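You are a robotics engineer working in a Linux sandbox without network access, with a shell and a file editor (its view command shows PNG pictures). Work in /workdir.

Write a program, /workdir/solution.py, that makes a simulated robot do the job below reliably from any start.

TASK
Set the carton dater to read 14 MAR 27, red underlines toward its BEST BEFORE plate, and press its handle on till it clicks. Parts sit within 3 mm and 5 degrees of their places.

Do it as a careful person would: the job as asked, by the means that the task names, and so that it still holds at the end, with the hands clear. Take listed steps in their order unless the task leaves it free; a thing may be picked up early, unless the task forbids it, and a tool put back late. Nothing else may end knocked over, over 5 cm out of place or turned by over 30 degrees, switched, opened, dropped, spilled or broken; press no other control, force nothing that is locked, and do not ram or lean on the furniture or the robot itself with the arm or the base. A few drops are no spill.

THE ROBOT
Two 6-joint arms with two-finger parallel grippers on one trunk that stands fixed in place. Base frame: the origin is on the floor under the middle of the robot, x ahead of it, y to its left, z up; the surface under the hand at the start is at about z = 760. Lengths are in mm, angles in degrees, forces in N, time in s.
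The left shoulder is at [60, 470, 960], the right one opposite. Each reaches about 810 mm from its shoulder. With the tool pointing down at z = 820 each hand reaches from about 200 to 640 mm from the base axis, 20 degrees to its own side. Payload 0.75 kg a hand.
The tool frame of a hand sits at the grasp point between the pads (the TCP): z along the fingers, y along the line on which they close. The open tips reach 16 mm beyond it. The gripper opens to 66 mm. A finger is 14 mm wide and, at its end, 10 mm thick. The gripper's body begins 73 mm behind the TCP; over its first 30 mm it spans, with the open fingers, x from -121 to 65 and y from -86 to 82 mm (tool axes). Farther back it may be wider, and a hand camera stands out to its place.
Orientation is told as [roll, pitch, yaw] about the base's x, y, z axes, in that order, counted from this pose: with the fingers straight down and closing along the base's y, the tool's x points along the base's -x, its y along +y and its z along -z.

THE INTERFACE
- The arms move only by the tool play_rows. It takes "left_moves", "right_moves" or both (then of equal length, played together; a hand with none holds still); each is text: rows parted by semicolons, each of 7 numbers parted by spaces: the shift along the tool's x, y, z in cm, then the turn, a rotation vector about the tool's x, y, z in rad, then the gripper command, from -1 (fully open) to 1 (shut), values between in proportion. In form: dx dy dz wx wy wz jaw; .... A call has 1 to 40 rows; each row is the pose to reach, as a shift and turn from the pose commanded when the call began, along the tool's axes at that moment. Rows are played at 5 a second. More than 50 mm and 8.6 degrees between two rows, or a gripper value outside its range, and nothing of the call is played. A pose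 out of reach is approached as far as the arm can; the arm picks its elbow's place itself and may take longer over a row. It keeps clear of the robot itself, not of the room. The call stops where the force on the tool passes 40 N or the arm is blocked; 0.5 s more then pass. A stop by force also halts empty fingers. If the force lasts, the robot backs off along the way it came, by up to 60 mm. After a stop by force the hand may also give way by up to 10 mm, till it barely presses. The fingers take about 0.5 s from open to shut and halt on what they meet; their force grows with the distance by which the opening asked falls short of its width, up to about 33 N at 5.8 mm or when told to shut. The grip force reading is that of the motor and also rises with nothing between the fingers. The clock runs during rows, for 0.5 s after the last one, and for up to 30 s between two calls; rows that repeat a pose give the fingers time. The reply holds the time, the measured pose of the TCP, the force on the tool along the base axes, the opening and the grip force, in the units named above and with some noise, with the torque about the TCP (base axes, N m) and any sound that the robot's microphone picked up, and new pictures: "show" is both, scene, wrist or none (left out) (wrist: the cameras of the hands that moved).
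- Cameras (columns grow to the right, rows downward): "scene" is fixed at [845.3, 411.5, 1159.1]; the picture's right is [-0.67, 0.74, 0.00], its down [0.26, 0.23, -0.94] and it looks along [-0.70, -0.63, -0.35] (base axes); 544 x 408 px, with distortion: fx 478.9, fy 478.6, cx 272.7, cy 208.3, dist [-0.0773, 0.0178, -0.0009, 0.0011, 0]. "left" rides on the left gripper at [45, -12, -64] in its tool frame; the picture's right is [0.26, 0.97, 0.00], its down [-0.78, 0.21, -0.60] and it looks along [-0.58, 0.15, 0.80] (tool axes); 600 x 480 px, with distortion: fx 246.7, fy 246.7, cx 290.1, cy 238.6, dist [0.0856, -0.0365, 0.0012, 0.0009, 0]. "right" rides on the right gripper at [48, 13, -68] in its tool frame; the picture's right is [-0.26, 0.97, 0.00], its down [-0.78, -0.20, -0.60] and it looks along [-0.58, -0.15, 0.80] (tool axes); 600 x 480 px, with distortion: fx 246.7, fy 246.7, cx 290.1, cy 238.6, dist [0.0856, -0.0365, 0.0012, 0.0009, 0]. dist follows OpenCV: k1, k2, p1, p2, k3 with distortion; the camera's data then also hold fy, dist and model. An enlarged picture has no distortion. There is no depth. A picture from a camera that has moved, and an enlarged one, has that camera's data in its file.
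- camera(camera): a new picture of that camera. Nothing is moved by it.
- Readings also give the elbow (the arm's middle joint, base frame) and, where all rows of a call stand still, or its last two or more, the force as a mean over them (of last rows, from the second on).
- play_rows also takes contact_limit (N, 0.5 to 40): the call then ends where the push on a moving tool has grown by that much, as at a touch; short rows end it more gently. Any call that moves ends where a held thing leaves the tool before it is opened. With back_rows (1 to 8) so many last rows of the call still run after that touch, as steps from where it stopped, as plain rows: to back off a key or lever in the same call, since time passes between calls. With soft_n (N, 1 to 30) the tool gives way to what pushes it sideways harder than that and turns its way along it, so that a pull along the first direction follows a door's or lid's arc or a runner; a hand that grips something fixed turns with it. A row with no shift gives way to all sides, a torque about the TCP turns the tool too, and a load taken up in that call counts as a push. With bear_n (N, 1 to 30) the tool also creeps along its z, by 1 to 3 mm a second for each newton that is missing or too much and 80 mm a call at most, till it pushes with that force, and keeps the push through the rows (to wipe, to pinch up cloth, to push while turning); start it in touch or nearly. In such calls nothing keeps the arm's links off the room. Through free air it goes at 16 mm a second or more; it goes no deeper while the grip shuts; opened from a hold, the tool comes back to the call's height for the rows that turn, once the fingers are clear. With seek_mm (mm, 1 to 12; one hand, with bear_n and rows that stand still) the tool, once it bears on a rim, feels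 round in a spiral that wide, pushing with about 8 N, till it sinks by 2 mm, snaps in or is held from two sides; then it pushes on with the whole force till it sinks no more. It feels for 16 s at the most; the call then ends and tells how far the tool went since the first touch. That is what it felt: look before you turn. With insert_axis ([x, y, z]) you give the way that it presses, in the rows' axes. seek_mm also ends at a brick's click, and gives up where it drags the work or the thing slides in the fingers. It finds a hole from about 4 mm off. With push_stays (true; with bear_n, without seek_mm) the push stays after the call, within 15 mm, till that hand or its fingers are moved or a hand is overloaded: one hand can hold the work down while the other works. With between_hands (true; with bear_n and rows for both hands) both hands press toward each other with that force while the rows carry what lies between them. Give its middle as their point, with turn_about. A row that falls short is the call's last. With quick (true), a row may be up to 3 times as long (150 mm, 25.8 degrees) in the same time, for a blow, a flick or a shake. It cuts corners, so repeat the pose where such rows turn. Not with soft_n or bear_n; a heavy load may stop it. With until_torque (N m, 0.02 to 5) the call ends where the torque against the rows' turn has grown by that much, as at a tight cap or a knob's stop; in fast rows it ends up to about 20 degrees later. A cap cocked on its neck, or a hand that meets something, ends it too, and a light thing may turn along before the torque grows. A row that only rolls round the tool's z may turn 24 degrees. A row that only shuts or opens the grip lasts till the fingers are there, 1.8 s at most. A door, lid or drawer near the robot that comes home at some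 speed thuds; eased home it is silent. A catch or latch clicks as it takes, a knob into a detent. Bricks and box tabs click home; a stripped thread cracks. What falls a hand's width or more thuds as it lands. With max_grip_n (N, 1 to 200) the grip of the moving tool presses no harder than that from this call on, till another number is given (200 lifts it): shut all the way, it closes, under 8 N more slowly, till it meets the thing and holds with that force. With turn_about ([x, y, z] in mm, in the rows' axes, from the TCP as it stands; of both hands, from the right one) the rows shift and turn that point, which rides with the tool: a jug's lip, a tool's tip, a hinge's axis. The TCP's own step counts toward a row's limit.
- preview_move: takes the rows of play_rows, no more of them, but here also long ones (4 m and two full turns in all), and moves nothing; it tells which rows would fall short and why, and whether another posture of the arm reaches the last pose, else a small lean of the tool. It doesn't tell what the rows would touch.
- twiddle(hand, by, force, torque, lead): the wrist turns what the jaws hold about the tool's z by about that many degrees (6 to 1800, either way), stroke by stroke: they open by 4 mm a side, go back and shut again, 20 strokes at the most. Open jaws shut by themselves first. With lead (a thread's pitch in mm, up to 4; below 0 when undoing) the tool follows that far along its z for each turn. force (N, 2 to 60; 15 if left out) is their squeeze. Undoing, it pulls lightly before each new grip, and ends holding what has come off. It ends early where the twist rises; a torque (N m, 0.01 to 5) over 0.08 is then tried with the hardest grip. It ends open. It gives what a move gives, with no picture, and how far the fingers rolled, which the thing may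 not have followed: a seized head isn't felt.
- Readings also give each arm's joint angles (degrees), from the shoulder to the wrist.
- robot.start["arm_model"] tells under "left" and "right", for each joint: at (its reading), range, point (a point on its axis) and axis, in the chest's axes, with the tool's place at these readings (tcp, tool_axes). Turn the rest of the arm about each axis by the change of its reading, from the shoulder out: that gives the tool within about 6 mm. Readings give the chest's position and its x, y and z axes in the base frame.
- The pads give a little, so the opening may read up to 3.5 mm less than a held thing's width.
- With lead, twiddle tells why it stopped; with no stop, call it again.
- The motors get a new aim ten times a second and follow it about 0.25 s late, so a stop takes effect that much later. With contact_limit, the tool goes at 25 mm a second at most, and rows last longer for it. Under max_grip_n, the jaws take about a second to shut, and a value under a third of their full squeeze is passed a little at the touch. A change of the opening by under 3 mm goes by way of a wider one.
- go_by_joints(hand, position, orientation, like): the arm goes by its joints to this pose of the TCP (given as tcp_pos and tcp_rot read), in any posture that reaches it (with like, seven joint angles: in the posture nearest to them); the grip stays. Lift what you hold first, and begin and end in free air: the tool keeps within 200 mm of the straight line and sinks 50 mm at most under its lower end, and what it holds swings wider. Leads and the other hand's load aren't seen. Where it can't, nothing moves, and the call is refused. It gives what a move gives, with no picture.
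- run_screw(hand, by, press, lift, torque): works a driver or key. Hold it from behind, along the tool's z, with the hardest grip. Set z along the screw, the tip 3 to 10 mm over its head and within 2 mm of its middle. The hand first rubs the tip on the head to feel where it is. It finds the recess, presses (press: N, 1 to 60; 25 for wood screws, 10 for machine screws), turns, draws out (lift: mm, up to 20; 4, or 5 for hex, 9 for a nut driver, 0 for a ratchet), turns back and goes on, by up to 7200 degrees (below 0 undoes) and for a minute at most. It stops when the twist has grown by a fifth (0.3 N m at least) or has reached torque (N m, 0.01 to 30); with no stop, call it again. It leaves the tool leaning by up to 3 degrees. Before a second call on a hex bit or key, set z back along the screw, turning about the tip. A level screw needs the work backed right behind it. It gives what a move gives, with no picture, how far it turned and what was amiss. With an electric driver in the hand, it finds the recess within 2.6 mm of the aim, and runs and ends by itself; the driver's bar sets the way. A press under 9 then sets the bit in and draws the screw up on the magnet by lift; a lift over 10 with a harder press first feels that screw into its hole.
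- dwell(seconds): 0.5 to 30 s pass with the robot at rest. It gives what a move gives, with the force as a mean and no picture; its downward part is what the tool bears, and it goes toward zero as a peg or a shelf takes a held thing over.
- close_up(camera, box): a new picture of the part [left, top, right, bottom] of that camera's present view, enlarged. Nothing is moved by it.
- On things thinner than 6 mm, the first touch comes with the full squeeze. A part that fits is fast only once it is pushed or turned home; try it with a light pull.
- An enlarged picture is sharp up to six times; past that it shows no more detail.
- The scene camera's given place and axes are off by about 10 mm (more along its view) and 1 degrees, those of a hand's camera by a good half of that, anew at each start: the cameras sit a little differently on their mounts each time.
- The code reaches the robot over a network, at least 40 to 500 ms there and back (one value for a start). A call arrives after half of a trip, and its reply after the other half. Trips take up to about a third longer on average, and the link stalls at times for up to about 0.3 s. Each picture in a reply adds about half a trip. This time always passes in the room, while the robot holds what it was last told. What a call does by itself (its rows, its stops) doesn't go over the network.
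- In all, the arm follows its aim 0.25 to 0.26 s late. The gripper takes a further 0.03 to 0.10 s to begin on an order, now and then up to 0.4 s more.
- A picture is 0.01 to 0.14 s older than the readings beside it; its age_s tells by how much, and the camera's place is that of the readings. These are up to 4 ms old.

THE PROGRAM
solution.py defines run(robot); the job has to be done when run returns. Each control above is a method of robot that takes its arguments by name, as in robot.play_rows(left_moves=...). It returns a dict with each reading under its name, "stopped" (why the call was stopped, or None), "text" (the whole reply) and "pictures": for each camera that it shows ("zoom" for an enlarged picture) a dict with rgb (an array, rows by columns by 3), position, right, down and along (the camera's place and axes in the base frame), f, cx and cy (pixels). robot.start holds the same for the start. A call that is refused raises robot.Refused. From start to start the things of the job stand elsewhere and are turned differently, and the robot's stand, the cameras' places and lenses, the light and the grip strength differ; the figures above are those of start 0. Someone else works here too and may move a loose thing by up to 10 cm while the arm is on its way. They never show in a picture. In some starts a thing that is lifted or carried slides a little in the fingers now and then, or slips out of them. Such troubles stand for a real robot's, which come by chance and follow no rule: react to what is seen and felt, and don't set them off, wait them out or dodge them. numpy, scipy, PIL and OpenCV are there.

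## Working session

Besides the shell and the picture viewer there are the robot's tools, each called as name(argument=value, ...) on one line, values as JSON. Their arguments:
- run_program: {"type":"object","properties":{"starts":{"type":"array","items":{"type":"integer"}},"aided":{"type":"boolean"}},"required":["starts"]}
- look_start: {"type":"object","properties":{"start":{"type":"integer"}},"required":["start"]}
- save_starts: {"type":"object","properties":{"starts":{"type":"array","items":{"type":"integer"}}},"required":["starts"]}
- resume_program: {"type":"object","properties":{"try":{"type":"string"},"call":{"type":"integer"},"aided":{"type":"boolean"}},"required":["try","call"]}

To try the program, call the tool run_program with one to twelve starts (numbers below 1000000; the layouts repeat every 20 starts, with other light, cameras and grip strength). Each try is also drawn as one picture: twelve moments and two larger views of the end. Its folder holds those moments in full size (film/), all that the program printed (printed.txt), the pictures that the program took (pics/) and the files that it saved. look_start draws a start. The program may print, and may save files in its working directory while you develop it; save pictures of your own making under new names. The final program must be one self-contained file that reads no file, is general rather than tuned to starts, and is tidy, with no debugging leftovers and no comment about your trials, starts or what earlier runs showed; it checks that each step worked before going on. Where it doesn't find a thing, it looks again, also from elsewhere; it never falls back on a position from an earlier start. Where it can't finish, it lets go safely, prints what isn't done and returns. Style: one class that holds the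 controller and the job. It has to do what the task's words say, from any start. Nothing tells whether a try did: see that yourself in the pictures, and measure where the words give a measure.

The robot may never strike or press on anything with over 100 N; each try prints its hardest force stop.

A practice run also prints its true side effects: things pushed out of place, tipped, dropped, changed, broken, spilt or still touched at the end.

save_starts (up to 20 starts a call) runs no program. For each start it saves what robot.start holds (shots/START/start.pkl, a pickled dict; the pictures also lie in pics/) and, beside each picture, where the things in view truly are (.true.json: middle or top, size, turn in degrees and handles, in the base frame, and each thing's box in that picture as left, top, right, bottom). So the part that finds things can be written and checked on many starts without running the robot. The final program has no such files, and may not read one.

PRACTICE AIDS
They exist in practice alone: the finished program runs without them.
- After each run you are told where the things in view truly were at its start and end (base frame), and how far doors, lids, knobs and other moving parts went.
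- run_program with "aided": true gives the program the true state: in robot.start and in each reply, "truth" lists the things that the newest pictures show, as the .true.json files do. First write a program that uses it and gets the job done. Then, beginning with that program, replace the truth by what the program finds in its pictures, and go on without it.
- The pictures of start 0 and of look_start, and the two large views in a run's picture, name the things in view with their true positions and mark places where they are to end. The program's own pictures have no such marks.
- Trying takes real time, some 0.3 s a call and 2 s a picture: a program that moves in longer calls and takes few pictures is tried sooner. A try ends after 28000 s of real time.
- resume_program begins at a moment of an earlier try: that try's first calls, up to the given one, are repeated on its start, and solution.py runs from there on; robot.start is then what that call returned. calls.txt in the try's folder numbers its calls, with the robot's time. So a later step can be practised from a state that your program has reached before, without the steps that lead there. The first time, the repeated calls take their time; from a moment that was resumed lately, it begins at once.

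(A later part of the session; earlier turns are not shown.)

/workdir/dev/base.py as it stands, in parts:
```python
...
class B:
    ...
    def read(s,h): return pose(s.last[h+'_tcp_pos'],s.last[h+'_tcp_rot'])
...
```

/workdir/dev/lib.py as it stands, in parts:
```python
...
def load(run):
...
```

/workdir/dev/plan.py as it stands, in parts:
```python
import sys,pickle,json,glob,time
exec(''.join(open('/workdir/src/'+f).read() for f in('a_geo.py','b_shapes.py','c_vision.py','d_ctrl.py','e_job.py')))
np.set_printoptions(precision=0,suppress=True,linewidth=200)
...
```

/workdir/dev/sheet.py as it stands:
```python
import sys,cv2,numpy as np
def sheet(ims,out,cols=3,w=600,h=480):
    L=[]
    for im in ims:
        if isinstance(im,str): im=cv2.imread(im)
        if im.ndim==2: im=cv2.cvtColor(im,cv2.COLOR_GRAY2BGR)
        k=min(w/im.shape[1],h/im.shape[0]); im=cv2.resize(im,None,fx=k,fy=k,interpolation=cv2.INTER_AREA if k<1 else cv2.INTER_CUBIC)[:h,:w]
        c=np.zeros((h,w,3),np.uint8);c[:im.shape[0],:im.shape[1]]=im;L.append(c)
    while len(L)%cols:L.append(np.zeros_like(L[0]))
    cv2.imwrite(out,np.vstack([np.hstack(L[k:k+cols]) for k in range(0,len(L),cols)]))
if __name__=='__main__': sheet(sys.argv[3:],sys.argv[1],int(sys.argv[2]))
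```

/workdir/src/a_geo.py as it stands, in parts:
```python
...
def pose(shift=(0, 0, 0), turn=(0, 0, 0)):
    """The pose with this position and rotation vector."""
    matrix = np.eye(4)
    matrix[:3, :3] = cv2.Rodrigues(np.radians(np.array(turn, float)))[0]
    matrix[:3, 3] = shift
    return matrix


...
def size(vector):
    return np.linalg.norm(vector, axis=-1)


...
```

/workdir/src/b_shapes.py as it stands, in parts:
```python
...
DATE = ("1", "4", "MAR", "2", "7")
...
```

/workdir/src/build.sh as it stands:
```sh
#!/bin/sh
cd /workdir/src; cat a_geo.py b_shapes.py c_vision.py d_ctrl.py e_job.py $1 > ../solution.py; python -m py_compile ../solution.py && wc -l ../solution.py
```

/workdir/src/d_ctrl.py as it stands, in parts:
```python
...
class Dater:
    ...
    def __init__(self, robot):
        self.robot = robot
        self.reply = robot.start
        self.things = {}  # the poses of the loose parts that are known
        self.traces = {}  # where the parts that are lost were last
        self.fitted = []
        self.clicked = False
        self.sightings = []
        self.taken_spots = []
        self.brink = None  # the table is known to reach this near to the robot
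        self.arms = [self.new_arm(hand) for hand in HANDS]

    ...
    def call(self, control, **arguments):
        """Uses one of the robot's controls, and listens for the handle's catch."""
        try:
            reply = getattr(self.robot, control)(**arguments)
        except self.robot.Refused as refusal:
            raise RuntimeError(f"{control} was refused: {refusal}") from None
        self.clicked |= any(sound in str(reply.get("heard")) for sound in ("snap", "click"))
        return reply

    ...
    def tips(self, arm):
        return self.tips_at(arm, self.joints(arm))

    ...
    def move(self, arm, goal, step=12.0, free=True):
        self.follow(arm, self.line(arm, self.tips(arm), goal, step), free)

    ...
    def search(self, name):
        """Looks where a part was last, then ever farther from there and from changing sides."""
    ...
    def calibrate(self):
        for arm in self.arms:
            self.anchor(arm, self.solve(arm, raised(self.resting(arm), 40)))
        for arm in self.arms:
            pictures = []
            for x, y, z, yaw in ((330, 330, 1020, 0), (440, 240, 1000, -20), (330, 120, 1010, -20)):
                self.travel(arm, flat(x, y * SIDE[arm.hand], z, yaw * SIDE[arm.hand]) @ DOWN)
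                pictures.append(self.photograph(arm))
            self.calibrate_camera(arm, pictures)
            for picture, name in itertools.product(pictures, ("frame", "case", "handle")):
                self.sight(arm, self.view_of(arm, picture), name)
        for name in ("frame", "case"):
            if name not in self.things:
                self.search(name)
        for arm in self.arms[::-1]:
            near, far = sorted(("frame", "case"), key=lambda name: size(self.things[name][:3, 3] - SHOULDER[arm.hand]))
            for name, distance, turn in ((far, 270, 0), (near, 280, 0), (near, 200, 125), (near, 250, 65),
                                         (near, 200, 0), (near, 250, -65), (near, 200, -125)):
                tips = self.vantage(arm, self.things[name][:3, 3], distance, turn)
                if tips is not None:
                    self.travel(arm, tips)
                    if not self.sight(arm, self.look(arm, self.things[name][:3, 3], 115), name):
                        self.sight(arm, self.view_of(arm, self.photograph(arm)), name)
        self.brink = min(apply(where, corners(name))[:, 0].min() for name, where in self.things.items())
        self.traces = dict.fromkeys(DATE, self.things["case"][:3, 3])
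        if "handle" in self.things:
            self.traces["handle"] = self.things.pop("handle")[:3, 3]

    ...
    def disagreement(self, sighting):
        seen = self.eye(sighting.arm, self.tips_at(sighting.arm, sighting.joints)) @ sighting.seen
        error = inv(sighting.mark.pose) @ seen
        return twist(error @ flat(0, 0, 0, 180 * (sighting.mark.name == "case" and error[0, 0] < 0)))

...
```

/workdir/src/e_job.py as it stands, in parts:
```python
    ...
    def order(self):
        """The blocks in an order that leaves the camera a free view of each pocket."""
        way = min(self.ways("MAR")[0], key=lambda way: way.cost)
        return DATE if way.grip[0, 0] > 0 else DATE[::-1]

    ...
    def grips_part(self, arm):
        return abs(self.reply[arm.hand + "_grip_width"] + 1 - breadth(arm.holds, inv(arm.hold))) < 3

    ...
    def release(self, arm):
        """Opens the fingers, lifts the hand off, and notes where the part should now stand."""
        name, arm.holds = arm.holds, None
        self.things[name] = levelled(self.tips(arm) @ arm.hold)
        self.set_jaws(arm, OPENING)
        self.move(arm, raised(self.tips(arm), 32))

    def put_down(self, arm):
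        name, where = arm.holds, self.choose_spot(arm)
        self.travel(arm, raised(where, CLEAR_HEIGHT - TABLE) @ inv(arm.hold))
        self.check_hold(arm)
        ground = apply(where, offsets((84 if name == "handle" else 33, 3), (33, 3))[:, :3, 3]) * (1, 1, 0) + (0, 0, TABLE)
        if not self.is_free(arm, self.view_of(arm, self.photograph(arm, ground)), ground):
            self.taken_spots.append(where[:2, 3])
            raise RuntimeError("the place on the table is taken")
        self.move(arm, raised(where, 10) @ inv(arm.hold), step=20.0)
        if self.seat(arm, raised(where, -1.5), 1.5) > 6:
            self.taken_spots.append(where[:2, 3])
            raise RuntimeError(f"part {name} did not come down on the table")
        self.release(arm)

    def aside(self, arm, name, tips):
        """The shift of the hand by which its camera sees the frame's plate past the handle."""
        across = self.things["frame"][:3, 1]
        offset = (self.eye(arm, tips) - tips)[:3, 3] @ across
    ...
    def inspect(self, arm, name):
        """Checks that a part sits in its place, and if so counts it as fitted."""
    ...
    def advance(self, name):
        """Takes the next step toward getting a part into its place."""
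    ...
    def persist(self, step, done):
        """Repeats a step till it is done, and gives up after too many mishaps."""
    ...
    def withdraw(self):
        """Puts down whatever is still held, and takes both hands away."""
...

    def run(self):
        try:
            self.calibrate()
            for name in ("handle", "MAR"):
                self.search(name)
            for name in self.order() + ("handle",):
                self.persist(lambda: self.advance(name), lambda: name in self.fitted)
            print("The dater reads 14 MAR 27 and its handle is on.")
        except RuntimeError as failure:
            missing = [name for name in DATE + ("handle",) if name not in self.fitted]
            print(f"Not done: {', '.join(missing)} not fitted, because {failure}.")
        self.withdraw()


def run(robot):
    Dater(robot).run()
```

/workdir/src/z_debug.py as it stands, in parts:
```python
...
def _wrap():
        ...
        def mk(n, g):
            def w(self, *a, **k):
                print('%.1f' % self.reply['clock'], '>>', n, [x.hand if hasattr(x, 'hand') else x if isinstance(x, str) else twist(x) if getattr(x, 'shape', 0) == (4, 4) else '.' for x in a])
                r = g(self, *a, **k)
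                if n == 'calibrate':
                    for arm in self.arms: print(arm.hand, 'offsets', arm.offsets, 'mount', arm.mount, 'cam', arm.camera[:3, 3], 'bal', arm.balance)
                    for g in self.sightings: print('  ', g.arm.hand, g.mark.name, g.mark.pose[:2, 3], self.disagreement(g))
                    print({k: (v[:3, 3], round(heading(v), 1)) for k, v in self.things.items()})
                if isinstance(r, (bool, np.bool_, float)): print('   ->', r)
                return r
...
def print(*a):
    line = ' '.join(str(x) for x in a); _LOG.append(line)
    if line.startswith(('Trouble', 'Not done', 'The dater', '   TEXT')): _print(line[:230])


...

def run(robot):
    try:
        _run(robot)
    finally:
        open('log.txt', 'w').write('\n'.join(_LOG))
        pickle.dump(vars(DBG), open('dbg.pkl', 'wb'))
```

```bash
cd /workdir; cat src/c_vision.py; cat dev/st.sh dev/t33.py; ls runs | tail -20
```

```text
# ------------------------------------------------------------------------------------ vision
# A view has an image, a focal length, a centre, a pose, and a mask of what the fingers hide.


def pixels(view, points):
    """Where points, given in the camera's frame, fall in the picture."""
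    return points[..., :2] / np.maximum(points[..., 2:], 1.0) * view.focal + view.centre


def project(view, points):
    return pixels(view, apply(inv(view.pose), points))


def on_plane(view, spots, height):
    """The points at this height that these pixels show."""
    rays = np.c_[(spots - view.centre) / view.focal, np.ones(len(spots))] @ view.pose[:3, :3].T
    return view.pose[:3, 3] + rays * (height - view.pose[2, 3]) / np.minimum(rays[:, 2:], -0.05)


def sample(image, spots, outside=0.0):
    spots = np.clip(spots, -1e4, 1e4).astype(np.float32)
    return cv2.remap(image, spots[..., 0], spots[..., 1], cv2.INTER_LINEAR, borderValue=(outside,) * 3)


def blind(view, spots):
    return sample(view.mask, spots[None], 1.0)[0] > 0


def finger_mask(view, tips, width):
    mask = np.zeros(view.image.shape[:2], np.float32)
    for side, corners in finger_lines(width - 1.5, 60):
        corners = np.r_[corners + (0, 0, 1.0), [(-40, side * 80, -60)]]
        cv2.fillConvexPoly(mask, cv2.convexHull(project(view, apply(tips, corners)).astype(np.int32)), 1.0)
    mask[:3] = mask[-3:] = mask[:, :3] = mask[:, -3:] = 1.0
    return mask


def edge_normals(view, seen, edges):
    """The edges' pixels, and in the picture their directions and their ways out."""
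    spots = pixels(view, apply(seen, edges[:, :3]))
    along = unit(pixels(view, apply(seen, edges[:, :3] + 0.1 * edges[:, 3:6])) - spots)
    out = pixels(view, apply(seen, edges[:, :3] + 0.1 * edges[:, 6:9])) - spots
    normals = along[:, ::-1] * (-1, 1)
    return spots, along, normals * np.sign((out * normals).sum(1))[:, None]


def strength(change, colours):
    return np.where(colours.any(-1), (change * colours).sum(-1), 0.6 * size(change))


def best_offsets(view, where, edges, grid, blur):
    """The part's pose after each offset of the grid, those first whose edges fit the picture best."""
    seen = inv(view.pose) @ where
    edges = edges[::1 + len(edges) // 160]
    sigma = max(0.8, blur * view.focal / max(seen[2, 3], 30.0))
    smooth = cv2.GaussianBlur(view.image, (0, 0), sigma)
    normals = edge_normals(view, seen, edges)[2]
    moved = seen @ grid
    spots = pixels(view, edges[:, :3] @ moved[:, :3, :3].transpose(0, 2, 1) + moved[:, None, :3, 3])
    change = sum(sample(cv2.Sobel(smooth, cv2.CV_32F, 1 - axis, axis) * (1 - view.mask[..., None]), spots)
                 * normals[:, axis, None] for axis in (0, 1))
    scores = np.clip(strength(change * sigma / 8, edges[:, 9:]), -6, 12).mean(1)
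    return where @ grid[np.argsort(-scores)[:20]]


def seek_edges(view, seen, edges, reach):
    """Looks across each edge, up to reach pixels, for the step of colour that it stands for."""
    spots, along, normals = edge_normals(view, seen, edges)
    steps = np.arange(-np.ceil(reach) - 2, np.ceil(reach) + 2.01, 0.5)
    line = spots[:, None] + steps[:, None] * normals[:, None]
    profile = sum(sample(view.image, line + shift * along[:, None]) for shift in (-1, 0, 1)) / 3
    slope = strength((profile[:, 4:] + profile[:, 3:-1] - profile[:, 1:-3] - profile[:, :-4]) / 3,
                     edges[:, None, 9:])
    before, here, after, steps = slope[:, :-2], slope[:, 1:-1], slope[:, 2:], steps[3:-3]
    peaks = (here >= before) & (here > after) & (here > 3.0)
    merit = peaks * np.sqrt(abs(here)) * np.exp(-0.5 * (steps / reach) ** 2)
    best = (np.arange(len(edges)), merit.argmax(1))
    shift = steps[best[1]] + 0.25 * (before - after)[best] / np.minimum((before - 2 * here + after)[best], -1e-6)
    found = merit.max(1) > 0
    return normals, (spots * normals).sum(1) + shift * found, found, ~blind(view, spots)


def fit_edges(view, where, edges, reaches, spread, prior=None):
    """Fits a part's pose to the picture, looking for its edges less far (in mm) in each round.

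    spread tells how far, along and about the part's axes, the pose is expected to lie from the prior.
    """
    seen = inv(view.pose) @ where
    prior = seen if prior is None else inv(view.pose) @ prior
    scale = view.focal / max(np.median(apply(seen, edges[:, :3])[:, 2]), 30.0) if len(edges) else 1.0
    if len(edges) < 12 or seen[2, 3] < 20:
        return SimpleNamespace(pose=where, score=0.0, count=0, edges=edges, good=np.zeros(len(edges), bool))
    stiffness, noise = np.diag(1 / np.square(spread)), max(0.4, 0.1 * scale)
    for reach in reaches:
        reach = max(2.0, reach * scale)
        normals, targets, found, clear = seek_edges(view, seen, edges, reach)
        for round_ in range(4):
            points = apply(seen, edges[:, :3])
            misses = targets - (pixels(view, points) * normals).sum(1)
            pull = (np.c_[normals, -(normals * points[:, :2]).sum(1) / points[:, 2]]
                    * view.focal / points[:, 2:]) @ seen[:3, :3]
            slopes = np.c_[pull, np.radians(np.cross(edges[:, :3], pull))]
            tolerance = max(1.5 * noise, 0.7 * reach / (1 + round_))
            weights = (found & clear) / (1 + (misses / tolerance) ** 2) ** 2 / (8 * noise**2)
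            step = np.linalg.solve(slopes.T @ (slopes * weights[:, None]) + stiffness,
                                   slopes.T @ (weights * misses) - stiffness @ twist(inv(prior) @ seen))
            seen = seen @ pose(step[:3], step[3:])
    good = found & clear & (abs(misses) < 2.5 * noise)
    return SimpleNamespace(pose=view.pose @ seen, score=good.sum() / max(clear.sum(), 30), count=good.sum(),
                           edges=edges, good=good)


def blobs(view, mask, height, gap):
    """The pose, length and width of each patch of the mask, taken to lie at this height."""
    mask = cv2.morphologyEx((mask & (view.mask == 0)).astype(np.uint8), cv2.MORPH_CLOSE, np.ones((gap, gap)))
    for contour in cv2.findContours(mask, cv2.RETR_EXTERNAL, cv2.CHAIN_APPROX_NONE)[0]:
        if len(contour) >= 10:
            points = on_plane(view, contour[:, 0].astype(float), height)
            (x, y), (length, width), yaw = cv2.minAreaRect(points[:, :2].astype(np.float32))
            if 150 < x < 660 and abs(y) < 640:
                yield flat(x, y, height, yaw + 90 * (length < width)), max(length, width), min(length, width)


def find_large(view, name, form, tilt, others=()):
    """Finds the frame by its red plate, the handle by its red grip or the case by its brown."""
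    height = TABLE + form.height
    red, green, blue = cv2.GaussianBlur(view.image, (0, 0), 0.8).transpose(2, 0, 1) + 8
    if name == "case":
        brown = (red > 1.15 * green) & (red < 2.1 * green) & (green < 1.5 * blue) & (green < 135)
        guesses = [where for where, length, width in blobs(view, brown, height, 7)
                   if 130 < length < 230 and 85 < width < 155]
        grid = offsets((28, 4), (28, 4), (24, 12), (9, 3))
    else:
        guesses = [where for where, length, width in blobs(view, (red > 1.5 * green) & (red > 1.5 * blue), height, 5)
                   if 55 < length < 150 and 8 < width < 45]
        grid = offsets((30, 2.5), (10, 2.5), (24, 12), (4, 2))
    if name == "frame":
        guesses = [where @ flat(0, 0, 0, yaw) @ pose((0, 21, 0)) for where in guesses for yaw in (0, 180)]
    fits = []
    for guess in guesses:
        for start in best_offsets(view, guess, visible_edges(form, guess, view, others, False), grid, 1.8)[:9:3]:
            fit = SimpleNamespace(pose=start)
            for fine, reaches in ((False, (6, 4, 2.5, 1.5)), (True, (1.0, 0.8, 0.6))):
                fit = fit_edges(view, fit.pose, visible_edges(form, fit.pose, view, others, fine), reaches,
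                                (30, 30, 20, tilt, tilt, 10), start)
            if fit.score > 0.6 and fit.count > 0.55 * len(fit.edges):
                fits.append(fit)
    return max(fits, key=lambda fit: fit.count, default=None)


TOP_GRID = np.stack(np.meshgrid(np.arange(-12, 12.1, 0.5), np.arange(-15, 15.1, 0.5)), -1)


def top_pattern(name):
    """How a block's top looks in green light, two pixels to the mm."""
    canvas = np.ones((8 * 49, 8 * 37), np.float32)
    for figure in (outlines(GLYPHS[name]), [UNDERLINE]):
        cv2.fillPoly(canvas, [np.round((corners + (9, 12)) * 16 + 3.5).astype(np.int32) for corners in figure], 0.0)
    return cv2.resize(canvas, (37, 49), interpolation=cv2.INTER_AREA)


PATTERNS = {name: top_pattern(name) for name in GLYPHS}


def read_top(view, where):
    """For each glyph, how well a block's top near this pose matches it, and the pose that matches."""
    points = apply(where, np.dstack([TOP_GRID, np.zeros(TOP_GRID.shape[:2])]))
    grain = max(apply(inv(view.pose), where[:3, 3])[2], 30.0) / view.focal
    patch = sample(cv2.GaussianBlur(view.image[..., 1], (0, 0), max(0.3, 0.2 / grain)), project(view, points))
    readings = []
    for name, pattern in PATTERNS.items():
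        match = cv2.matchTemplate(patch, cv2.GaussianBlur(pattern, (0, 0), max(0.5, 1.6 * grain)),
                                  cv2.TM_CCOEFF_NORMED)
        _, score, _, (column, row) = cv2.minMaxLoc(match)
        readings.append(SimpleNamespace(name=name, score=score, pose=where @ pose((column / 2 - 3, row / 2 - 3, 0))))
    return sorted(readings, key=lambda reading: -reading.score)


def find_blocks(view):
    """Finds the blocks that stand upright by their red underlines, and reads their glyphs."""
    height = TABLE + 36
    span = int(4.5 * view.focal / (view.pose[2, 3] - height)) * 2 + 1
    redness = cv2.GaussianBlur(view.image[..., 0] - view.image[..., 1], (0, 0), 0.6)
    ridges = cv2.morphologyEx(redness, cv2.MORPH_TOPHAT, cv2.getStructuringElement(cv2.MORPH_ELLIPSE, (span, span)))
    found = []
    for level in (25, 45, 70):
        for where, length, width in blobs(view, ridges > level, height, 1):
            if 9 < length < 19 and width < 4.5 and all(size(apply(inv(block.pose) @ where, (0, 9.5, 0))[:2]) > 22
                                                       or block.score < 0.85 for block in found):
                guesses = [where @ flat(0, 0, 0, yaw + turn) @ pose((0, 9.5, 0))
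                           for yaw in (0, 180) for turn in (-5, 0, 5)]
                found.append(max((read_top(view, guess)[0] for guess in guesses), key=lambda block: block.score))
    blocks = []
    for block in sorted(found, key=lambda block: -block.score):
        if block.score > 0.8 and all(size(block.pose[:2, 3] - other.pose[:2, 3]) > 14 for other in blocks):
            blocks.append(block)
    return blocks


#!/bin/sh
# short story of tries
for r in "$@"; do for d in /workdir/runs/$r*; do echo "== $(basename $d)"; grep -E ">> (take|put_down|insert|search|press)|Trouble|error|TEXT|Not done|The dater" $d/log.txt | sed -E "s/, array.*//; s/^([0-9]+)\.[0-9] >> /\1 /; s/\['left'/L/; s/\['right'/R/; s/[][',]//g; s/  +/ /g; s/Trouble:/!!/" | cut -c1-90 | tr '\n' '|' | cut -c1-2500; echo; done; done
from lib import *
import sys,re
for d in sorted(sum((glob.glob(f'/workdir/runs/{r}*') for r in sys.argv[1:]),[])):
    f=d+'/log.txt' if os.path.exists(d+'/log.txt') else d+'/printed.txt'
    L=open(f).read().split('\n');ins=False;out=[]
    for i,l in enumerate(L):
        if '>> insert' in l: ins=True;arm=l.split("'")[1][0]
        if '>> take' in l: ins=False;name=l.split("'")[3]
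        if '>> put' in l: ins=False
        if ins and '>> lower' in l:
            v=np.array(re.search(r'array\(\[(.*?)\]',l).group(1).split(','),float);T=pose(v[:3],v[3:])
            k=i+1
            while '->' not in L[k]:k+=1
            out.append('%s%s t%d %.1f'%(arm,name[:3],-np.degrees(np.arcsin(T[2,0])),float(L[k].split()[-1])))
        if 'error' in l and l.startswith('   error'): out[-1]+=' (%.1f)'%float(l.split('[')[1].split()[2])
    print(d[-10:],' | '.join(out))
012_start2
013_start0
013_start2
013_start3
014_start0
014_start2
014_start3
014_start4
014_start7
014_start8
015_start1
015_start10
015_start11
015_start12
015_start13
015_start14
015_start4
015_start6
015_start7
015_start9
```

View /workdir/start0/pics/000_scene.png

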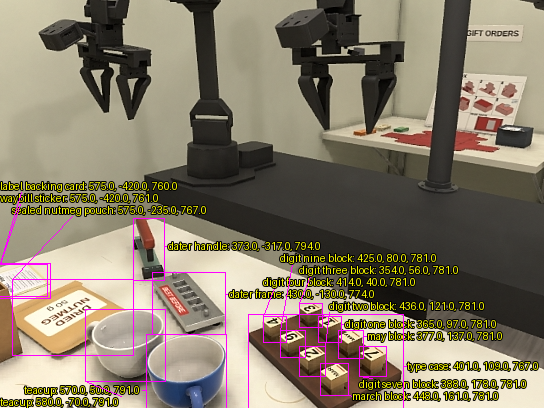

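```bash
cd /workdir/src; python - <<'E'
import re
s=open('z_debug.py').read()
s=s.replace("for g in self.sightings: print('  ', g.arm.hand, g.mark.name, g.mark.pose[:2, 3], self.disagreement(g))","for sg in self.sightings: print('  ', sg.arm.hand, sg.mark.name, sg.mark.pose[:2, 3], self.disagreement(sg))")
open('z_debug.py','w').write(s)
s=open('e_job.py').read()
s=s.replace('''        for arm in self.arms:
            if arm.holds and not self.grips_part(arm):
''','''        for arm in self.arms:
            if arm.holds == "handle" and self.clicked:
                self.release(arm)
            elif arm.holds and not self.grips_part(arm):
''')
s=s.replace('''        self.clicked = False
        trial''','''        trial''')
s=s.replace('''        self.release(arm)
        if size(shift[:3, 3]) > 2:
            self.move(arm, shift @ self.tips(arm))
        self.inspect(arm, name)
''','''        self.release(arm)
        if name in DATE:
            self.inspect(arm, name)
''')
s=s.replace('''            for name in self.order() + ("handle",):
                self.persist(lambda: self.advance(name), lambda: name in self.fitted)
''','''            for name in self.order():
                self.persist(lambda: self.advance(name), lambda: name in self.fitted)
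            self.persist(lambda: self.advance("handle"), lambda: self.clicked)
''')
open('e_job.py','w').write(s)
s=open('d_ctrl.py').read()
s=s.replace('''        self.clicked |= any(sound in str(reply.get("heard")) for sound in ("snap", "click"))
''','''        if self.pressing and any(sound in str(reply.get("heard")) for sound in ("snap", "click")):
            self.clicked = True
''')
s=s.replace('''        self.clicked = False
        self.sightings''','''        self.pressing = self.clicked = False
        self.sightings''')
open('d_ctrl.py','w').write(s)
E
grep -n "heard" /workdir/runs/014_start0/*.txt | head; sed -n 1,5p /workdir/runs/014_start0/calls.txt | cut -c1-200
```

```text
/workdir/runs/014_start0/log.txt:441:   TEXT ['heard: snap'] ['stopped', 'text', 'clock', 'heard', 'pictures']
/workdir/runs/014_start0/printed.txt:2:   TEXT ['heard: snap'] ['stopped', 'text', 'clock', 'heard', 'pictures']
1 2.0 s go_by_joints
2 3.5 s go_by_joints
3 5.4 s play_rows
4 5.6 s close_up
5 8.5 s play_rows
```

```bash
cd /workdir/src; python - <<'E'
s=open('e_job.py').read()
s=s.replace('''            if arm.holds == "handle" and self.clicked:
''','''            if arm.holds and self.clicked:
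''')
s=s.replace('''        self.release(arm)
        if name in DATE:
            self.inspect(arm, name)
''','''        self.release(arm)
        if size(shift[:3, 3]) > 2:
            self.move(arm, shift @ self.tips(arm))
        self.inspect(arm, name)
''')
a=s.index("    def run(self):"); b=s.index("def run(robot):")
s=s[:a]+'''    def run(self):
        try:
            self.persist(self.calibrate, lambda: self.brink is not None)
            for name in ("handle", "MAR"):
                self.persist(lambda: self.search(name), lambda: name in self.things)
            for name in self.order() + ("handle",):
                self.persist(lambda: self.advance(name), lambda: name in self.fitted or self.clicked)
        except RuntimeError as failure:
            print(f"Giving up: {failure}")
        self.withdraw()
        missing = [name for name in DATE + ("handle",) if name not in self.fitted]
        if missing:
            print(f"Not done: not seen to sit in the frame: {', '.join(missing)}.")
        else:
            print("The dater reads 14 MAR 27 and its handle has clicked on.")


'''+s[b:]
open('e_job.py','w').write(s)
s=open('d_ctrl.py').read()
s=s.replace('''        if self.pressing and any(sound in str(reply.get("heard")) for sound in ("snap", "click")):
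            self.clicked = True
''','''        if any(arm.holds == "handle" for arm in self.arms):
            self.clicked |= any(sound in str(reply.get("heard")) for sound in ("snap", "click"))
''')
s=s.replace("self.pressing = self.clicked = False","self.clicked = False")
open('d_ctrl.py','w').write(s)
s=open('z_debug.py').read()
s=s.replace("('Trouble', 'Not done',","('Trouble', 'Giving', 'Not done',")
open('z_debug.py','w').write(s)
E
./build.sh z_debug.py; python -m pyflakes ../solution.py 2>/dev/null | head
```

```text
1331 ../solution.py
```

run_program(starts=[4,7])

```text
start 4: the program ran to its end; ended at 969 s after 439 calls; force stops 0; side effects: none; picture: runs/016_start4/film.png
truly, at the start (base frame, mm): dater frame middle [348.0, -55.0, 774.0], turned -110.0 degrees; digit seven block middle [333.0, 201.0, 781.0], turned -71.0 degrees; digit one block middle [360.0, 121.0, 781.0], turned -71.0 degrees; march block middle [392.0, 221.0, 781.0], turned -71.0 degrees; digit two block middle [405.0, 181.0, 781.0], turned -71.0 degrees; digit four block middle [433.0, 102.0, 781.0], turned -71.0 degrees; dater handle middle [404.0, -321.0, 794.0], turned 30.0 degrees; may block middle [347.0, 161.0, 781.0], turned -71.0 degrees; digit three block middle [374.0, 82.0, 781.0], turned -71.0 degrees; digit nine block middle [419.0, 141.0, 781.0], turned -71.0 degrees; type case middle [383.0, 151.0, 767.0], turned -71.0 degrees; teacup middle [570.0, 150.0, 791.0], turned 60.0 degrees; sealed nutmeg pouch middle [575.0, -135.0, 767.0]; teacup middle [580.0, 30.0, 791.0], turned -70.0 degrees; waybill sticker middle [575.0, -320.0, 761.0], turned -94.0 degrees; label backing card middle [575.0, -320.0, 760.0], turned -94.0 degrees
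truly, at the end (base frame, mm): dater frame middle [346.0, -54.0, 774.0], turned -109.0 degrees; digit seven block middle [338.0, -97.0, 777.0], turned -109.0 degrees; digit one block middle [367.0, -15.0, 777.0], turned -109.0 degrees; march block middle [352.0, -56.0, 777.0], turned -109.0 degrees; digit two block middle [345.0, -76.0, 777.0], turned -109.0 degrees; digit four block middle [360.0, -35.0, 777.0], turned -109.0 degrees; dater handle middle [361.0, -289.0, 775.0], turned 28.0 degrees; may block middle [347.0, 161.0, 781.0], turned -71.0 degrees; type case middle [383.0, 151.0, 767.0], turned -71.0 degrees; digit nine block middle [419.0, 141.0, 781.0], turned -71.0 degrees; thank-you card middle [560.0, 290.0, 761.0], turned -95.0 degrees; waybill sticker middle [575.0, -320.0, 761.0], turned -94.0 degrees; label backing card middle [575.0, -320.0, 760.0], turned -94.0 degrees; open mango pouch middle [610.0, 465.0, 768.0]; digit three block middle [374.0, 81.0, 781.0], turned -71.0 degrees; teacup middle [570.0, 150.0, 791.0], turned 60.0 degrees
truly, parts that move: kettle switch turns from 0 (shut) to 14 (open) degrees: 0 at the start, 0 to 0 on the way, 0 at the end; sealer arm turns from -24 (shut) to 0 (open) degrees: -24 at the start, -24 to -24 on the way, -24 at the end
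   TEXT 628.3 ['stopped in row 10 (right hand): the held thing left the tool; the commanded pose is now the measured one'] None 'stopped in row 10 (right hand): the held thing left the tool; the commanded pose is now the measured 
Trouble: the right arm was stopped in row 10 (right hand): the held thing left the tool; the commanded pose is now the measured one
Trouble: part handle was not found
Trouble: part handle was not found
Trouble: part handle cannot be taken where it is
Trouble: part handle cannot be taken where it is
Trouble: part handle cannot be taken where it is
Trouble: part handle cannot be taken where it is
Trouble: part handle cannot be taken where it is
Trouble: part handle cannot be taken where it is
Trouble: part handle cannot be taken where it is
Giving up: part handle cannot be taken where it is
Not done: not seen to sit in the frame: handle.

start 7: the program ran to its end; ended at 996 s after 410 calls; force stops 0; side effects: none; picture: runs/016_start7/film.png
truly, at the start (base frame, mm): dater frame middle [404.0, -82.0, 774.0], turned -102.0 degrees; digit seven block middle [338.0, 279.0, 781.0], turned -81.0 degrees; digit one block middle [351.0, 196.0, 781.0], turned -81.0 degrees; march block middle [399.0, 288.0, 781.0], turned -81.0 degrees; digit two block middle [406.0, 246.0, 781.0], turned -81.0 degrees; digit four block middle [418.0, 163.0, 781.0], turned -81.0 degrees; dater handle middle [365.0, -258.0, 794.0], turned -119.0 degrees; digit three block middle [357.0, 154.0, 781.0], turned -81.0 degrees; digit nine block middle [412.0, 205.0, 781.0], turned -81.0 degrees; may block middle [344.0, 237.0, 781.0], turned -81.0 degrees; type case middle [378.0, 221.0, 767.0], turned -81.0 degrees; teacup middle [620.0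, 200.0, 791.0], turned 60.0 degrees; teacup middle [630.0, 80.0, 791.0], turned -70.0 degrees; sealed nutmeg pouch middle [625.0, -85.0, 767.0]; waybill sticker middle [625.0, -270.0, 761.0], turned -94.0 degrees; label backing card middle [625.0, -270.0, 760.0], turned -94.0 degrees
truly, at the end (base frame, mm): dater frame middle [404.0, -80.0, 774.0], turned -103.0 degrees; digit seven block middle [400.0, -124.0, 777.0], turned -103.0 degrees; digit one block middle [419.0, -39.0, 777.0], turned -103.0 degrees; march block middle [410.0, -82.0, 777.0], turned -103.0 degrees; digit two block middle [405.0, -103.0, 777.0], turned -103.0 degrees; digit four block middle [414.0, -60.0, 777.0], turned -103.0 degrees; dater handle middle [410.0, -82.0, 812.0], turned -103.0 degrees; may block middle [344.0, 237.0, 781.0], turned -81.0 degrees; type case middle [378.0, 221.0, 767.0], turned -81.0 degrees; digit nine block middle [412.0, 205.0, 781.0], turned -81.0 degrees; digit three block middle [357.0, 154.0, 781.0], turned -81.0 degrees; thank-you card middle [610.0, 340.0, 761.0], turned -95.0 degrees; waybill sticker middle [625.0, -270.0, 761.0], turned -94.0 degrees; label backing card middle [625.0, -270.0, 760.0], turned -94.0 degrees; teacup middle [620.0, 200.0, 791.0], turned 60.0 degrees; open mango pouch middle [660.0, 515.0, 768.0]
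   TEXT 973.4 ['heard: snap'] 'snap' None
The dater reads 14 MAR 27 and its handle has clicked on.
```

View /workdir/runs/016_start4/film.png

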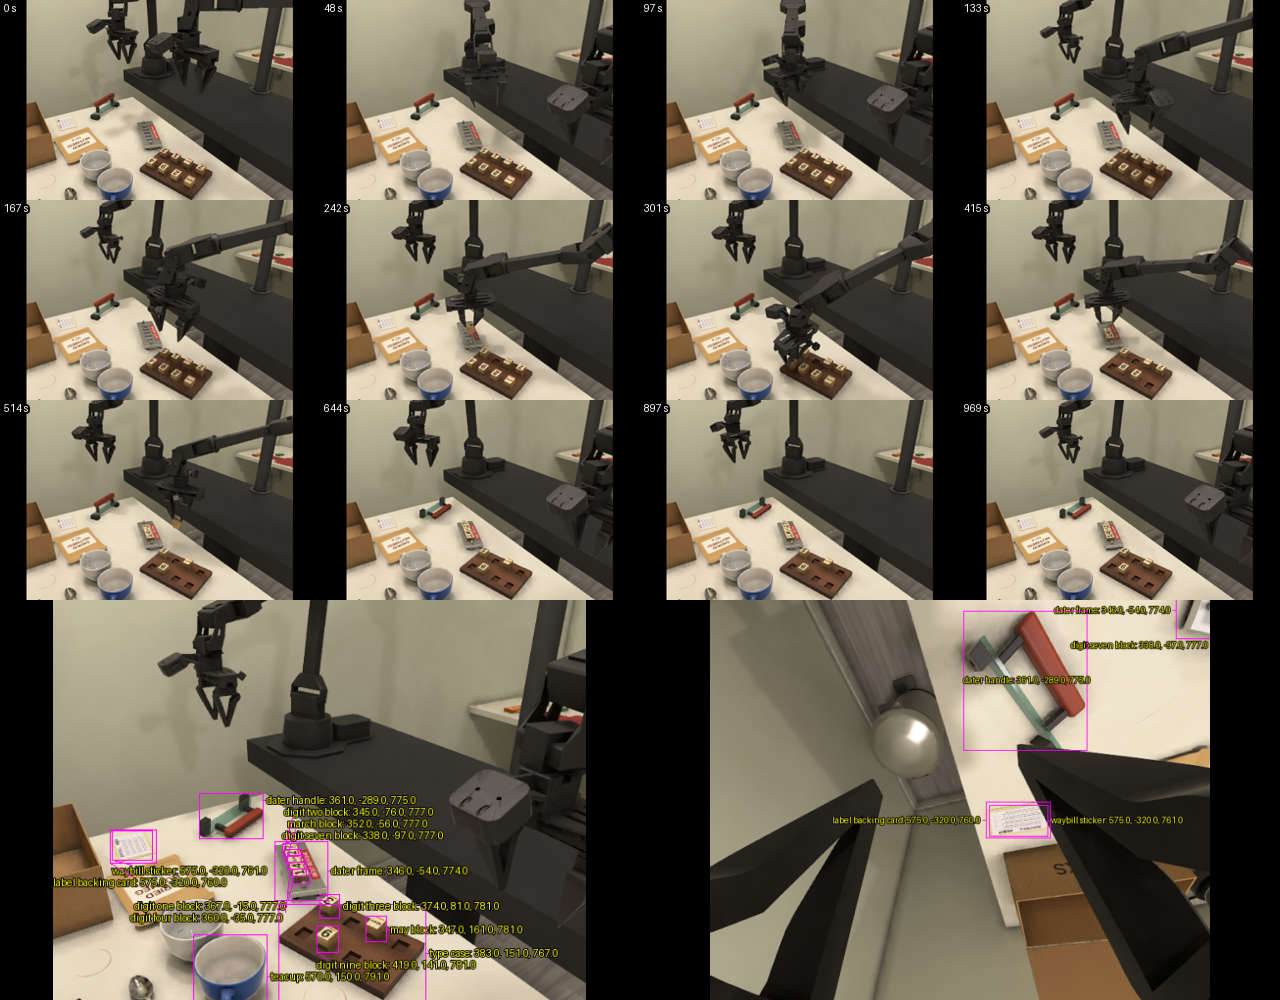

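```bash
cd /workdir/dev; ./st.sh 016; python t33.py 016; grep -n -B22 -A12 "held thing left" ../runs/016_start4/log.txt | cut -c1-220 | head -60
```

```text
== 016_start4
166 search handle|182 search MAR|188 take L 1|234 insert L| error 0.22 0.28 -0.52 1.03 -0.05 0.01|272 take L 4|306 insert L| error 0.05 0.41 -0.03 0.36 0.37 0.1 |337 take L MAR|372 insert L| error 0.27 0.04 -0.08 1.01 1.11 -0.07|414 take L 2|444 insert L| error -0.28 -0.4 0.2 0.14 0.69 0.19|480 take L 7|505 put_down L|529 take R 7|566 insert R| error 0.28 0.16 0.59 1.07 -0.06 -0.17|602 take R handle|625 insert R| TEXT 628.3 stopped in row 10 (right hand): the held thing left the tool; the commanded po|!! the right arm was stopped in row 10 (right hand): the held thing left the tool; the com|629 search handle|!! part handle was not found|741 search handle|!! part handle was not found|871 search handle|!! part handle cannot be taken where it is|!! part handle cannot be taken where it is|!! part handle cannot be taken where it is|!! part handle cannot be taken where it is|!! part handle cannot be taken where it is|!! part handle cannot be taken where it is|!! part handle cannot be taken where it is|Not done: not seen to sit in the frame: handle.|

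== 016_start7
182 search handle|200 search MAR|210 take L 1|271 insert L| error 0.02 -0.29 -0.86 0.62 1.02 -0.14|307 take L 4|348 put_down L|382 take R 4|419 insert R| error -0.08 -0.33 -0.14 0.16 0.43 -0.17|458 take L MAR|498 put_down L|523 take R MAR|568 insert R| error -0.18 0.37 -0.86 1.16 -0.04 -0.41|606 take L 2|640 put_down L|667 take R 2|709 insert R| error 0.15 0.36 -0.43 1.19 0.61 -0.26|739 take L 7|795 put_down L|819 take R 7|873 insert R| error -0.47 -0.03 0.09 -0.18 0.7 -0.2 |911 take R handle|945 insert R| TEXT 973.4 heard: snap snap None|978 press R| error -0.1 0.04 -0.19 -0.2 -0.08 -0.17|The dater reads 14 MAR 27 and its handle has clicked on.|

016_start4 l1 t12 -0.1 (-0.5) | l4 t13 -0.1 (-0.0) | lMAR t15 0.0 (-0.1) | l2 t14 0.1 (0.2) | r7 t14 0.5 (0.6)
016_start7 l1 t-12 -0.3 (-0.9) | r4 t0 0.1 (-0.1) | rMAR t0 -0.5 (-0.9) | r2 t0 -0.3 (-0.4) | r7 t0 -0.3 (0.1) | rhan t0 0.4 (-0.2)
356-602.0 >> inspect ['right', '7']
357-  pic 71 track 7 score 0.91 n 221 moved [ 0.23  0.16  0.28  1.07 -0.06 -0.16] at [340.3  -91.37 792.95] -108.3
358-  pic 72 track frame score 0.98 n 167 moved [-0.55  0.39  0.14  0.03  0.11  0.04] at [348.21 -47.38 777.85] -108.1
359-   error [ 0.28  0.16  0.59  1.07 -0.06 -0.17]
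360-602.0 >> take ['right', 'handle', array([-10.,   0., -14.,   0., 180.,   0.])]
361-   mv 606.8 r 12 d [  58.71 -232.2    44.43] err [1.46 0.36 0.36] dq [ 0.04 -0.12  0.09 -0.16 -0.5  -0.02] 
362-  pic 73 track handle score 0.84 n 293 moved [ 2.78  0.52 -1.52 -0.33  0.31  0.05] at [ 410.81 -315.22  826.96] 30.4
363-   mv 609.3 r 3 d [  0.68   1.49 -29.88] err [ 1.2   0.78 -0.65] dq [ 0.14  0.1  -0.01 -0.23 -0.42  0.24] 
364-  pic 74 track handle score 0.82 n 271 moved [-1.54  0.55  1.4  -0.68  0.15  0.04] at [ 409.2  -315.52  828.36] 30.5
365-609.3 >> lower ['right', array([ 400.59, -320.6 ,  814.36,  -47.33,  173.67,    0.  ]), '.']
366-   nd 611.2 r d [-0.51 -0.23  0.01] err [ 0.71 -0.18 -0.01] spin -0.07 
367-   nd 612.6 r d [-0.74  0.25  0.01] err [ 0.74 -0.25  0.2 ] spin -0.00 
368-   nd 614.0 r d [-0.67  0.28  0.01] err [ 0.75 -0.13  0.1 ] spin -0.12 
369-   nd 615.4 r d [-0.74  0.17  0.01] err [ 0.38 -0.   -0.11] spin -0.05 
370-   nd 616.8 r d [ -4.65  -2.05 -12.08] err [-0.69 -0.43 -1.8 ] spin 0.00 ('F', [-0.6, 0.1, -0.2])
371-   -> 1.2581759902647036
372-   nd 618.2 r d [ 2.66  1.17 -0.12] err [-0.9   0.11  0.22] spin -0.20 
373-   nd 619.8 r d [ 0.79  0.34 -0.03] err [0.46 0.32 0.02] spin 0.12 
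374-   nd 621.2 r d [-0.46 -0.2   0.02] err [0.4  0.08 0.19] spin -0.01 
375-   mv 625.0 r 6 d [-0. -0. 30.] err [-2.3  -0.51 -2.17] dq [ 0.01  0.24  0.15  0.12  0.21 -0.1 ] ('F', [-0.2, -0.7, -1.6])
376-  pic 75 track handle score 0.89 n 170 moved [-0.66  0.23  0.05 -0.48 -0.01  0.11] at [ 406.46 -316.2   856.27] 30.6
377-625.0 >> insert ['right']
378:   TEXT 628.3 ['stopped in row 10 (right hand): the held thing left the tool; the commanded pose is now the measured one'] None 'stopped in row 10 (right hand): the held thing left the tool; the commanded pose is now
379:Trouble: the right arm was stopped in row 10 (right hand): the held thing left the tool; the commanded pose is now the measured one
380-628.3 >> recover []
381-629.7 >> search ['handle']
382-   mv 631.7 r 4 d [-15.12 -23.02  81.06] err [-2.08 -3.62 10.9 ] dq [-0.56 -2.38  0.72  0.29 -0.22  0.24] 
383-   mv 638.6 r 15 d [ 36.52   6.7  -11.41] err [-0.58 -4.92 11.59] dq [-0.61 -1.98  0.33 -0.04  0.09  0.43] 
384-   mv 643.7 r 15 d [  6.33  46.7  -11.59] err [-0.79 -3.23  9.56] dq [-0.34 -1.5   0.23  0.01  0.21  0.01] 
385-   mv 649.4 r 17 d [-13.33 -78.32  -9.56] err [ 0.84 -2.93  9.28] dq [-0.7  -1.57  0.14  0.38 -0.26 -0.2 ] 
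386-   mv 654.9 r 20 d [-101.46   82.38   -9.28] err [ 0.06 -1.36  8.25] dq [ 0.07 -1.54  0.04 -0.43  0.05  0.94] 
387-   mv 660.1 r 15 d [  25.69 -114.49   -8.25] err [ 0.11 -1.94  7.04] dq [-0.78 -1.53  0.09  0.53 -0.11 -0.22] 
388-   mv 666.0 r 15 d [ 94.53 237.68  -7.04] err [ 1.33 -2.01  4.36] dq [-0.03 -0.67  0.24 -0.57 -0.21  0.6 ] 
389-   mv 672.3 r 15 d [-142.32   23.08   -4.36] err [2.51 0.77 7.28] dq [ 0.36 -0.59 -0.59 -1.15  0.18  1.13] 
390-   mv 679.2 r 16 d [ 120.3  -367.57   -7.28] err [-1.25 -3.57 -0.5 ] dq [-1.3  -0.08  0.2   1.14 -0.01 -0.68] 
391-   mv 683.7 r 15 d [-87.87 -11.46   0.5 ] err [-1.81 -2.53  4.16] dq [-1.55 -1.21  0.24  1.15 -0.04 -0.88] 
```

```bash
cd /workdir/dev; cat lib.py sh.py; grep -vE "^   (mv|nd) " ../runs/016_start4/log.txt | sed -n '/628.3 >> recover/,$p' | cut -c1-170 | head -30; ls ../runs/016_start4/pics | sed -n '70,84p' | tr '\n' ' '; ls ../runs/016_start4/pics | wc -l; grep -n -E " 62[0-9]\.[0-9] s" ../runs/016_start4/calls.txt
```

```text
import os,pickle,json,glob,time
exec(''.join(open('/workdir/src/'+f).read() for f in('a_geo.py','b_shapes.py','c_vision.py')))
from sheet import sheet
np.set_printoptions(precision=2,suppress=True,linewidth=200)
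def mkview(p,rd=None,h=None,shift=(0,0,0)):
    im=p['rgb'];K=np.array([[p['f'],0,p['cx']],[0,p.get('fy',p['f']),p['cy']],[0,0,1.]]);edge_=None
    if 'dist' in p:
        m=cv2.initUndistortRectifyMap(K,np.array(p['dist']),None,K,im.shape[1::-1],cv2.CV_32FC1)
        edge_=cv2.erode(cv2.remap(np.ones(im.shape[:2],np.uint8),*m,0),np.ones((7,7)))==0;im=cv2.remap(im,*m,cv2.INTER_CUBIC)
    U,_,V=np.linalg.svd(np.c_[p['right'],p['down'],p['along']]);T=pose(p['position']);T[:3,:3]=U@V
    v=SimpleNamespace(image=im.astype(np.float32),focal=p['f'],centre=np.array([p['cx'],p['cy']]),pose=T,mask=np.zeros(im.shape[:2],np.float32))
    if rd is not None: v.mask=finger_mask(v,read_pose(rd,h)@pose(shift)@TIPS,rd[h+'_grip_width'])
    if edge_ is not None: v.mask[edge_]=1
    return v
def draw(v,fits,k=1,mask=True):
    im=v.image.clip(0,255).astype(np.uint8)[...,::-1].copy()
    if mask: im[...,0][v.mask>0]=120
    im=cv2.resize(im,None,fx=k,fy=k,interpolation=cv2.INTER_CUBIC)
    for f in fits:
        if f is None: continue
        if hasattr(f,'edges'):
            for u,g in zip(project(v,apply(f.pose,f.edges[:,:3])),f.good):
                if abs(u).max()<5000: cv2.circle(im,tuple(np.round(((u+.5)*k-.5)*16).astype(int)),12,(0,255,0) if g else (255,0,255),-1,cv2.LINE_AA,4)
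        else:
            u=project(v,apply(f.pose,np.c_[rectangle(-10,10,-13,13),np.zeros(4)]))*k
            cv2.polylines(im,[u.astype(np.int32)],True,(0,255,0));cv2.putText(im,'%s %.2f'%(f.name,f.score),tuple(u[0].astype(int)),0,.45,(255,255,0),1)
    return im
def load(run):
    d=glob.glob(f'/workdir/runs/{run}*')[0];D=SimpleNamespace(**pickle.load(open(d+'/dbg.pkl','rb')));D.dir=d
    files=sorted(glob.glob(d+'/pics/*zoom.json'));meta=[json.load(open(f)) for f in files];D.V={};k=0;last=None
    for w in D.views:
        if w['n'] not in D.V:
            while not(abs(meta[k]['f']-w['focal'])<.06 and abs(meta[k]['cx']-w['centre'][0])<.06 and abs(meta[k]['cy']-w['centre'][1])<.06):k+=1
            w['file']=files[k][:-4]+'png';k+=1
        else: w['file']=D.V[w['n']]['file']
        D.V[w['n']]=w
    return D
def getview(D,n):
    w=D.V[n];v=SimpleNamespace(**w);v.image=(cv2.imread(w['file'])[...,::-1]*w['balance']).astype(np.float32);v.mask=finger_mask(v,v.tips,v.width);return v
def show(D,ns,out='a.png',cols=3,k=1,fits=True,mask=False):
    L=[]
    for n in ns:
        im=draw(getview(D,n),[f for m,_,f in D.fits if m==n] if fits else [],k,mask);cv2.putText(im,str(n),(5,22),0,.8,(0,255,255),2);L.append(im)
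    sheet(L,out,cols,int(600*k),int(480*k))
from lib import *
import sys
D=load(sys.argv[1]);ns=[int(a) for a in sys.argv[2:]]
L=[]
for n in ns:
    v=getview(D,n);v.image=(v.image.clip(0,255)/255)**.8*255
    im=draw(v,[f for m,_,f in D.fits if m==n],1,False);cv2.putText(im,str(n),(5,22),0,.8,(0,255,255),2);L.append(im)
c=min(3,len(L)) if len(L)<=9 else 4
sheet(L,'a.png',c,600 if c<4 else 480,480 if c<4 else 384)
628.3 >> recover []
629.7 >> search ['handle']
  pic 88 track 3 score 0.95 n 255 moved [-0.15  0.09  0.17  0.03  0.03  0.12] at [374.06  86.18 796.17] -70.4
  pic 88 track 9 score 0.90 n 243 moved [ 0.1   0.13 -0.43  0.06 -0.11  0.04] at [418.52 146.81 795.57] -70.2
  pic 89 track 3 score 0.98 n 262 moved [-0.23 -0.52  1.32 -0.01 -0.   -0.68] at [374.04  86.48 797.32] -70.5
  pic 89 track MAY score 0.88 n 248 moved [ 0.08  0.15 -0.17  0.01  0.01  0.2 ] at [346.32 165.71 795.83] -69.7
  pic 89 track 9 score 0.96 n 260 moved [ 0.18 -0.35  0.58  0.03 -0.04  0.02] at [418.77 147.01 796.58] -71.1
  pic 90 track MAY score 0.97 n 295 moved [-0.41  0.34  0.99  0.07  0.09 -0.05] at [345.53 165.61 796.99] -70.2
  pic 91 track MAY score 0.87 n 244 moved [-0.23  0.23  0.94 -0.02  0.04 -1.  ] at [345.34 164.75 796.94] -70.4
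Trouble: part handle was not found
741.4 >> recover []
741.4 >> search ['handle']
  pic 108 track 3 score 0.96 n 258 moved [-0.02  0.08  0.05  0.04  0.02  0.13] at [374.05  86.13 796.05] -70.4
  pic 108 track 9 score 0.89 n 241 moved [ 0.    0.15 -0.42  0.06 -0.12  0.14] at [418.5  146.79 795.58] -70.2
  pic 109 track 3 score 0.98 n 262 moved [-0.35 -0.7   1.66 -0.03 -0.   -0.03] at [373.72  86.1  797.66] -70.6
  pic 109 track 9 score 0.97 n 263 moved [-0.09 -0.12  0.37  0.04 -0.06 -1.77] at [418.79 146.6  796.37] -71.1
  pic 109 track MAY score 0.88 n 248 moved [ 0.17 -0.08  0.32  0.01 -0.    1.97] at [346.   165.19 796.32] -69.6
  pic 110 track MAY score 0.98 n 275 moved [-0.37  0.28  0.76  0.07  0.07  0.13] at [345.58 165.44 796.76] -70.2
  pic 111 track MAY score 0.87 n 244 moved [-0.12  0.13  0.54 -0.01  0.04 -0.03] at [345.17 164.79 796.54] -70.5
Trouble: part handle was not found
871.6 >> recover []
871.6 >> search ['handle']
Trouble: part handle cannot be taken where it is
951.5 >> recover []
Trouble: part handle cannot be taken where it is
951.5 >> recover []
Trouble: part handle cannot be taken where it is
951.5 >> recover []
Trouble: part handle cannot be taken where it is
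951.5 >> recover []
131_zoom.png 133_zoom.json 133_zoom.png 151_zoom.json 151_zoom.png 153_zoom.json 153_zoom.png 154_zoom.json 154_zoom.png 156_zoom.json 156_zoom.png 157_zoom.json 157_zoom.png 173_zoom.json 173_zoom.png 260
320:320 621.2 s play_rows
321:321 622.6 s play_rows
322:322 625.0 s play_rows
323:323 625.1 s close_up
324:324 628.3 s play_rows
325:325 629.7 s play_rows
```

```bash
cd /workdir/dev; python - <<'E'
from lib import *
D=load('016_start4');print(max(D.V), D.V[max(D.V)]['things'].keys())
E
python sh.py 016_start4 75 76 77 78 79 80 128 129 130 2>&1 | tail -3
```

```text
127 dict_keys(['case', 'frame', '9', 'MAY', '3'])
    w=D.V[n];v=SimpleNamespace(**w);v.image=(cv2.imread(w['file'])[...,::-1]*w['balance']).astype(np.float32);v.mask=finger_mask(v,v.tips,v.width);return v
      ~~~^^^
KeyError: 128
```

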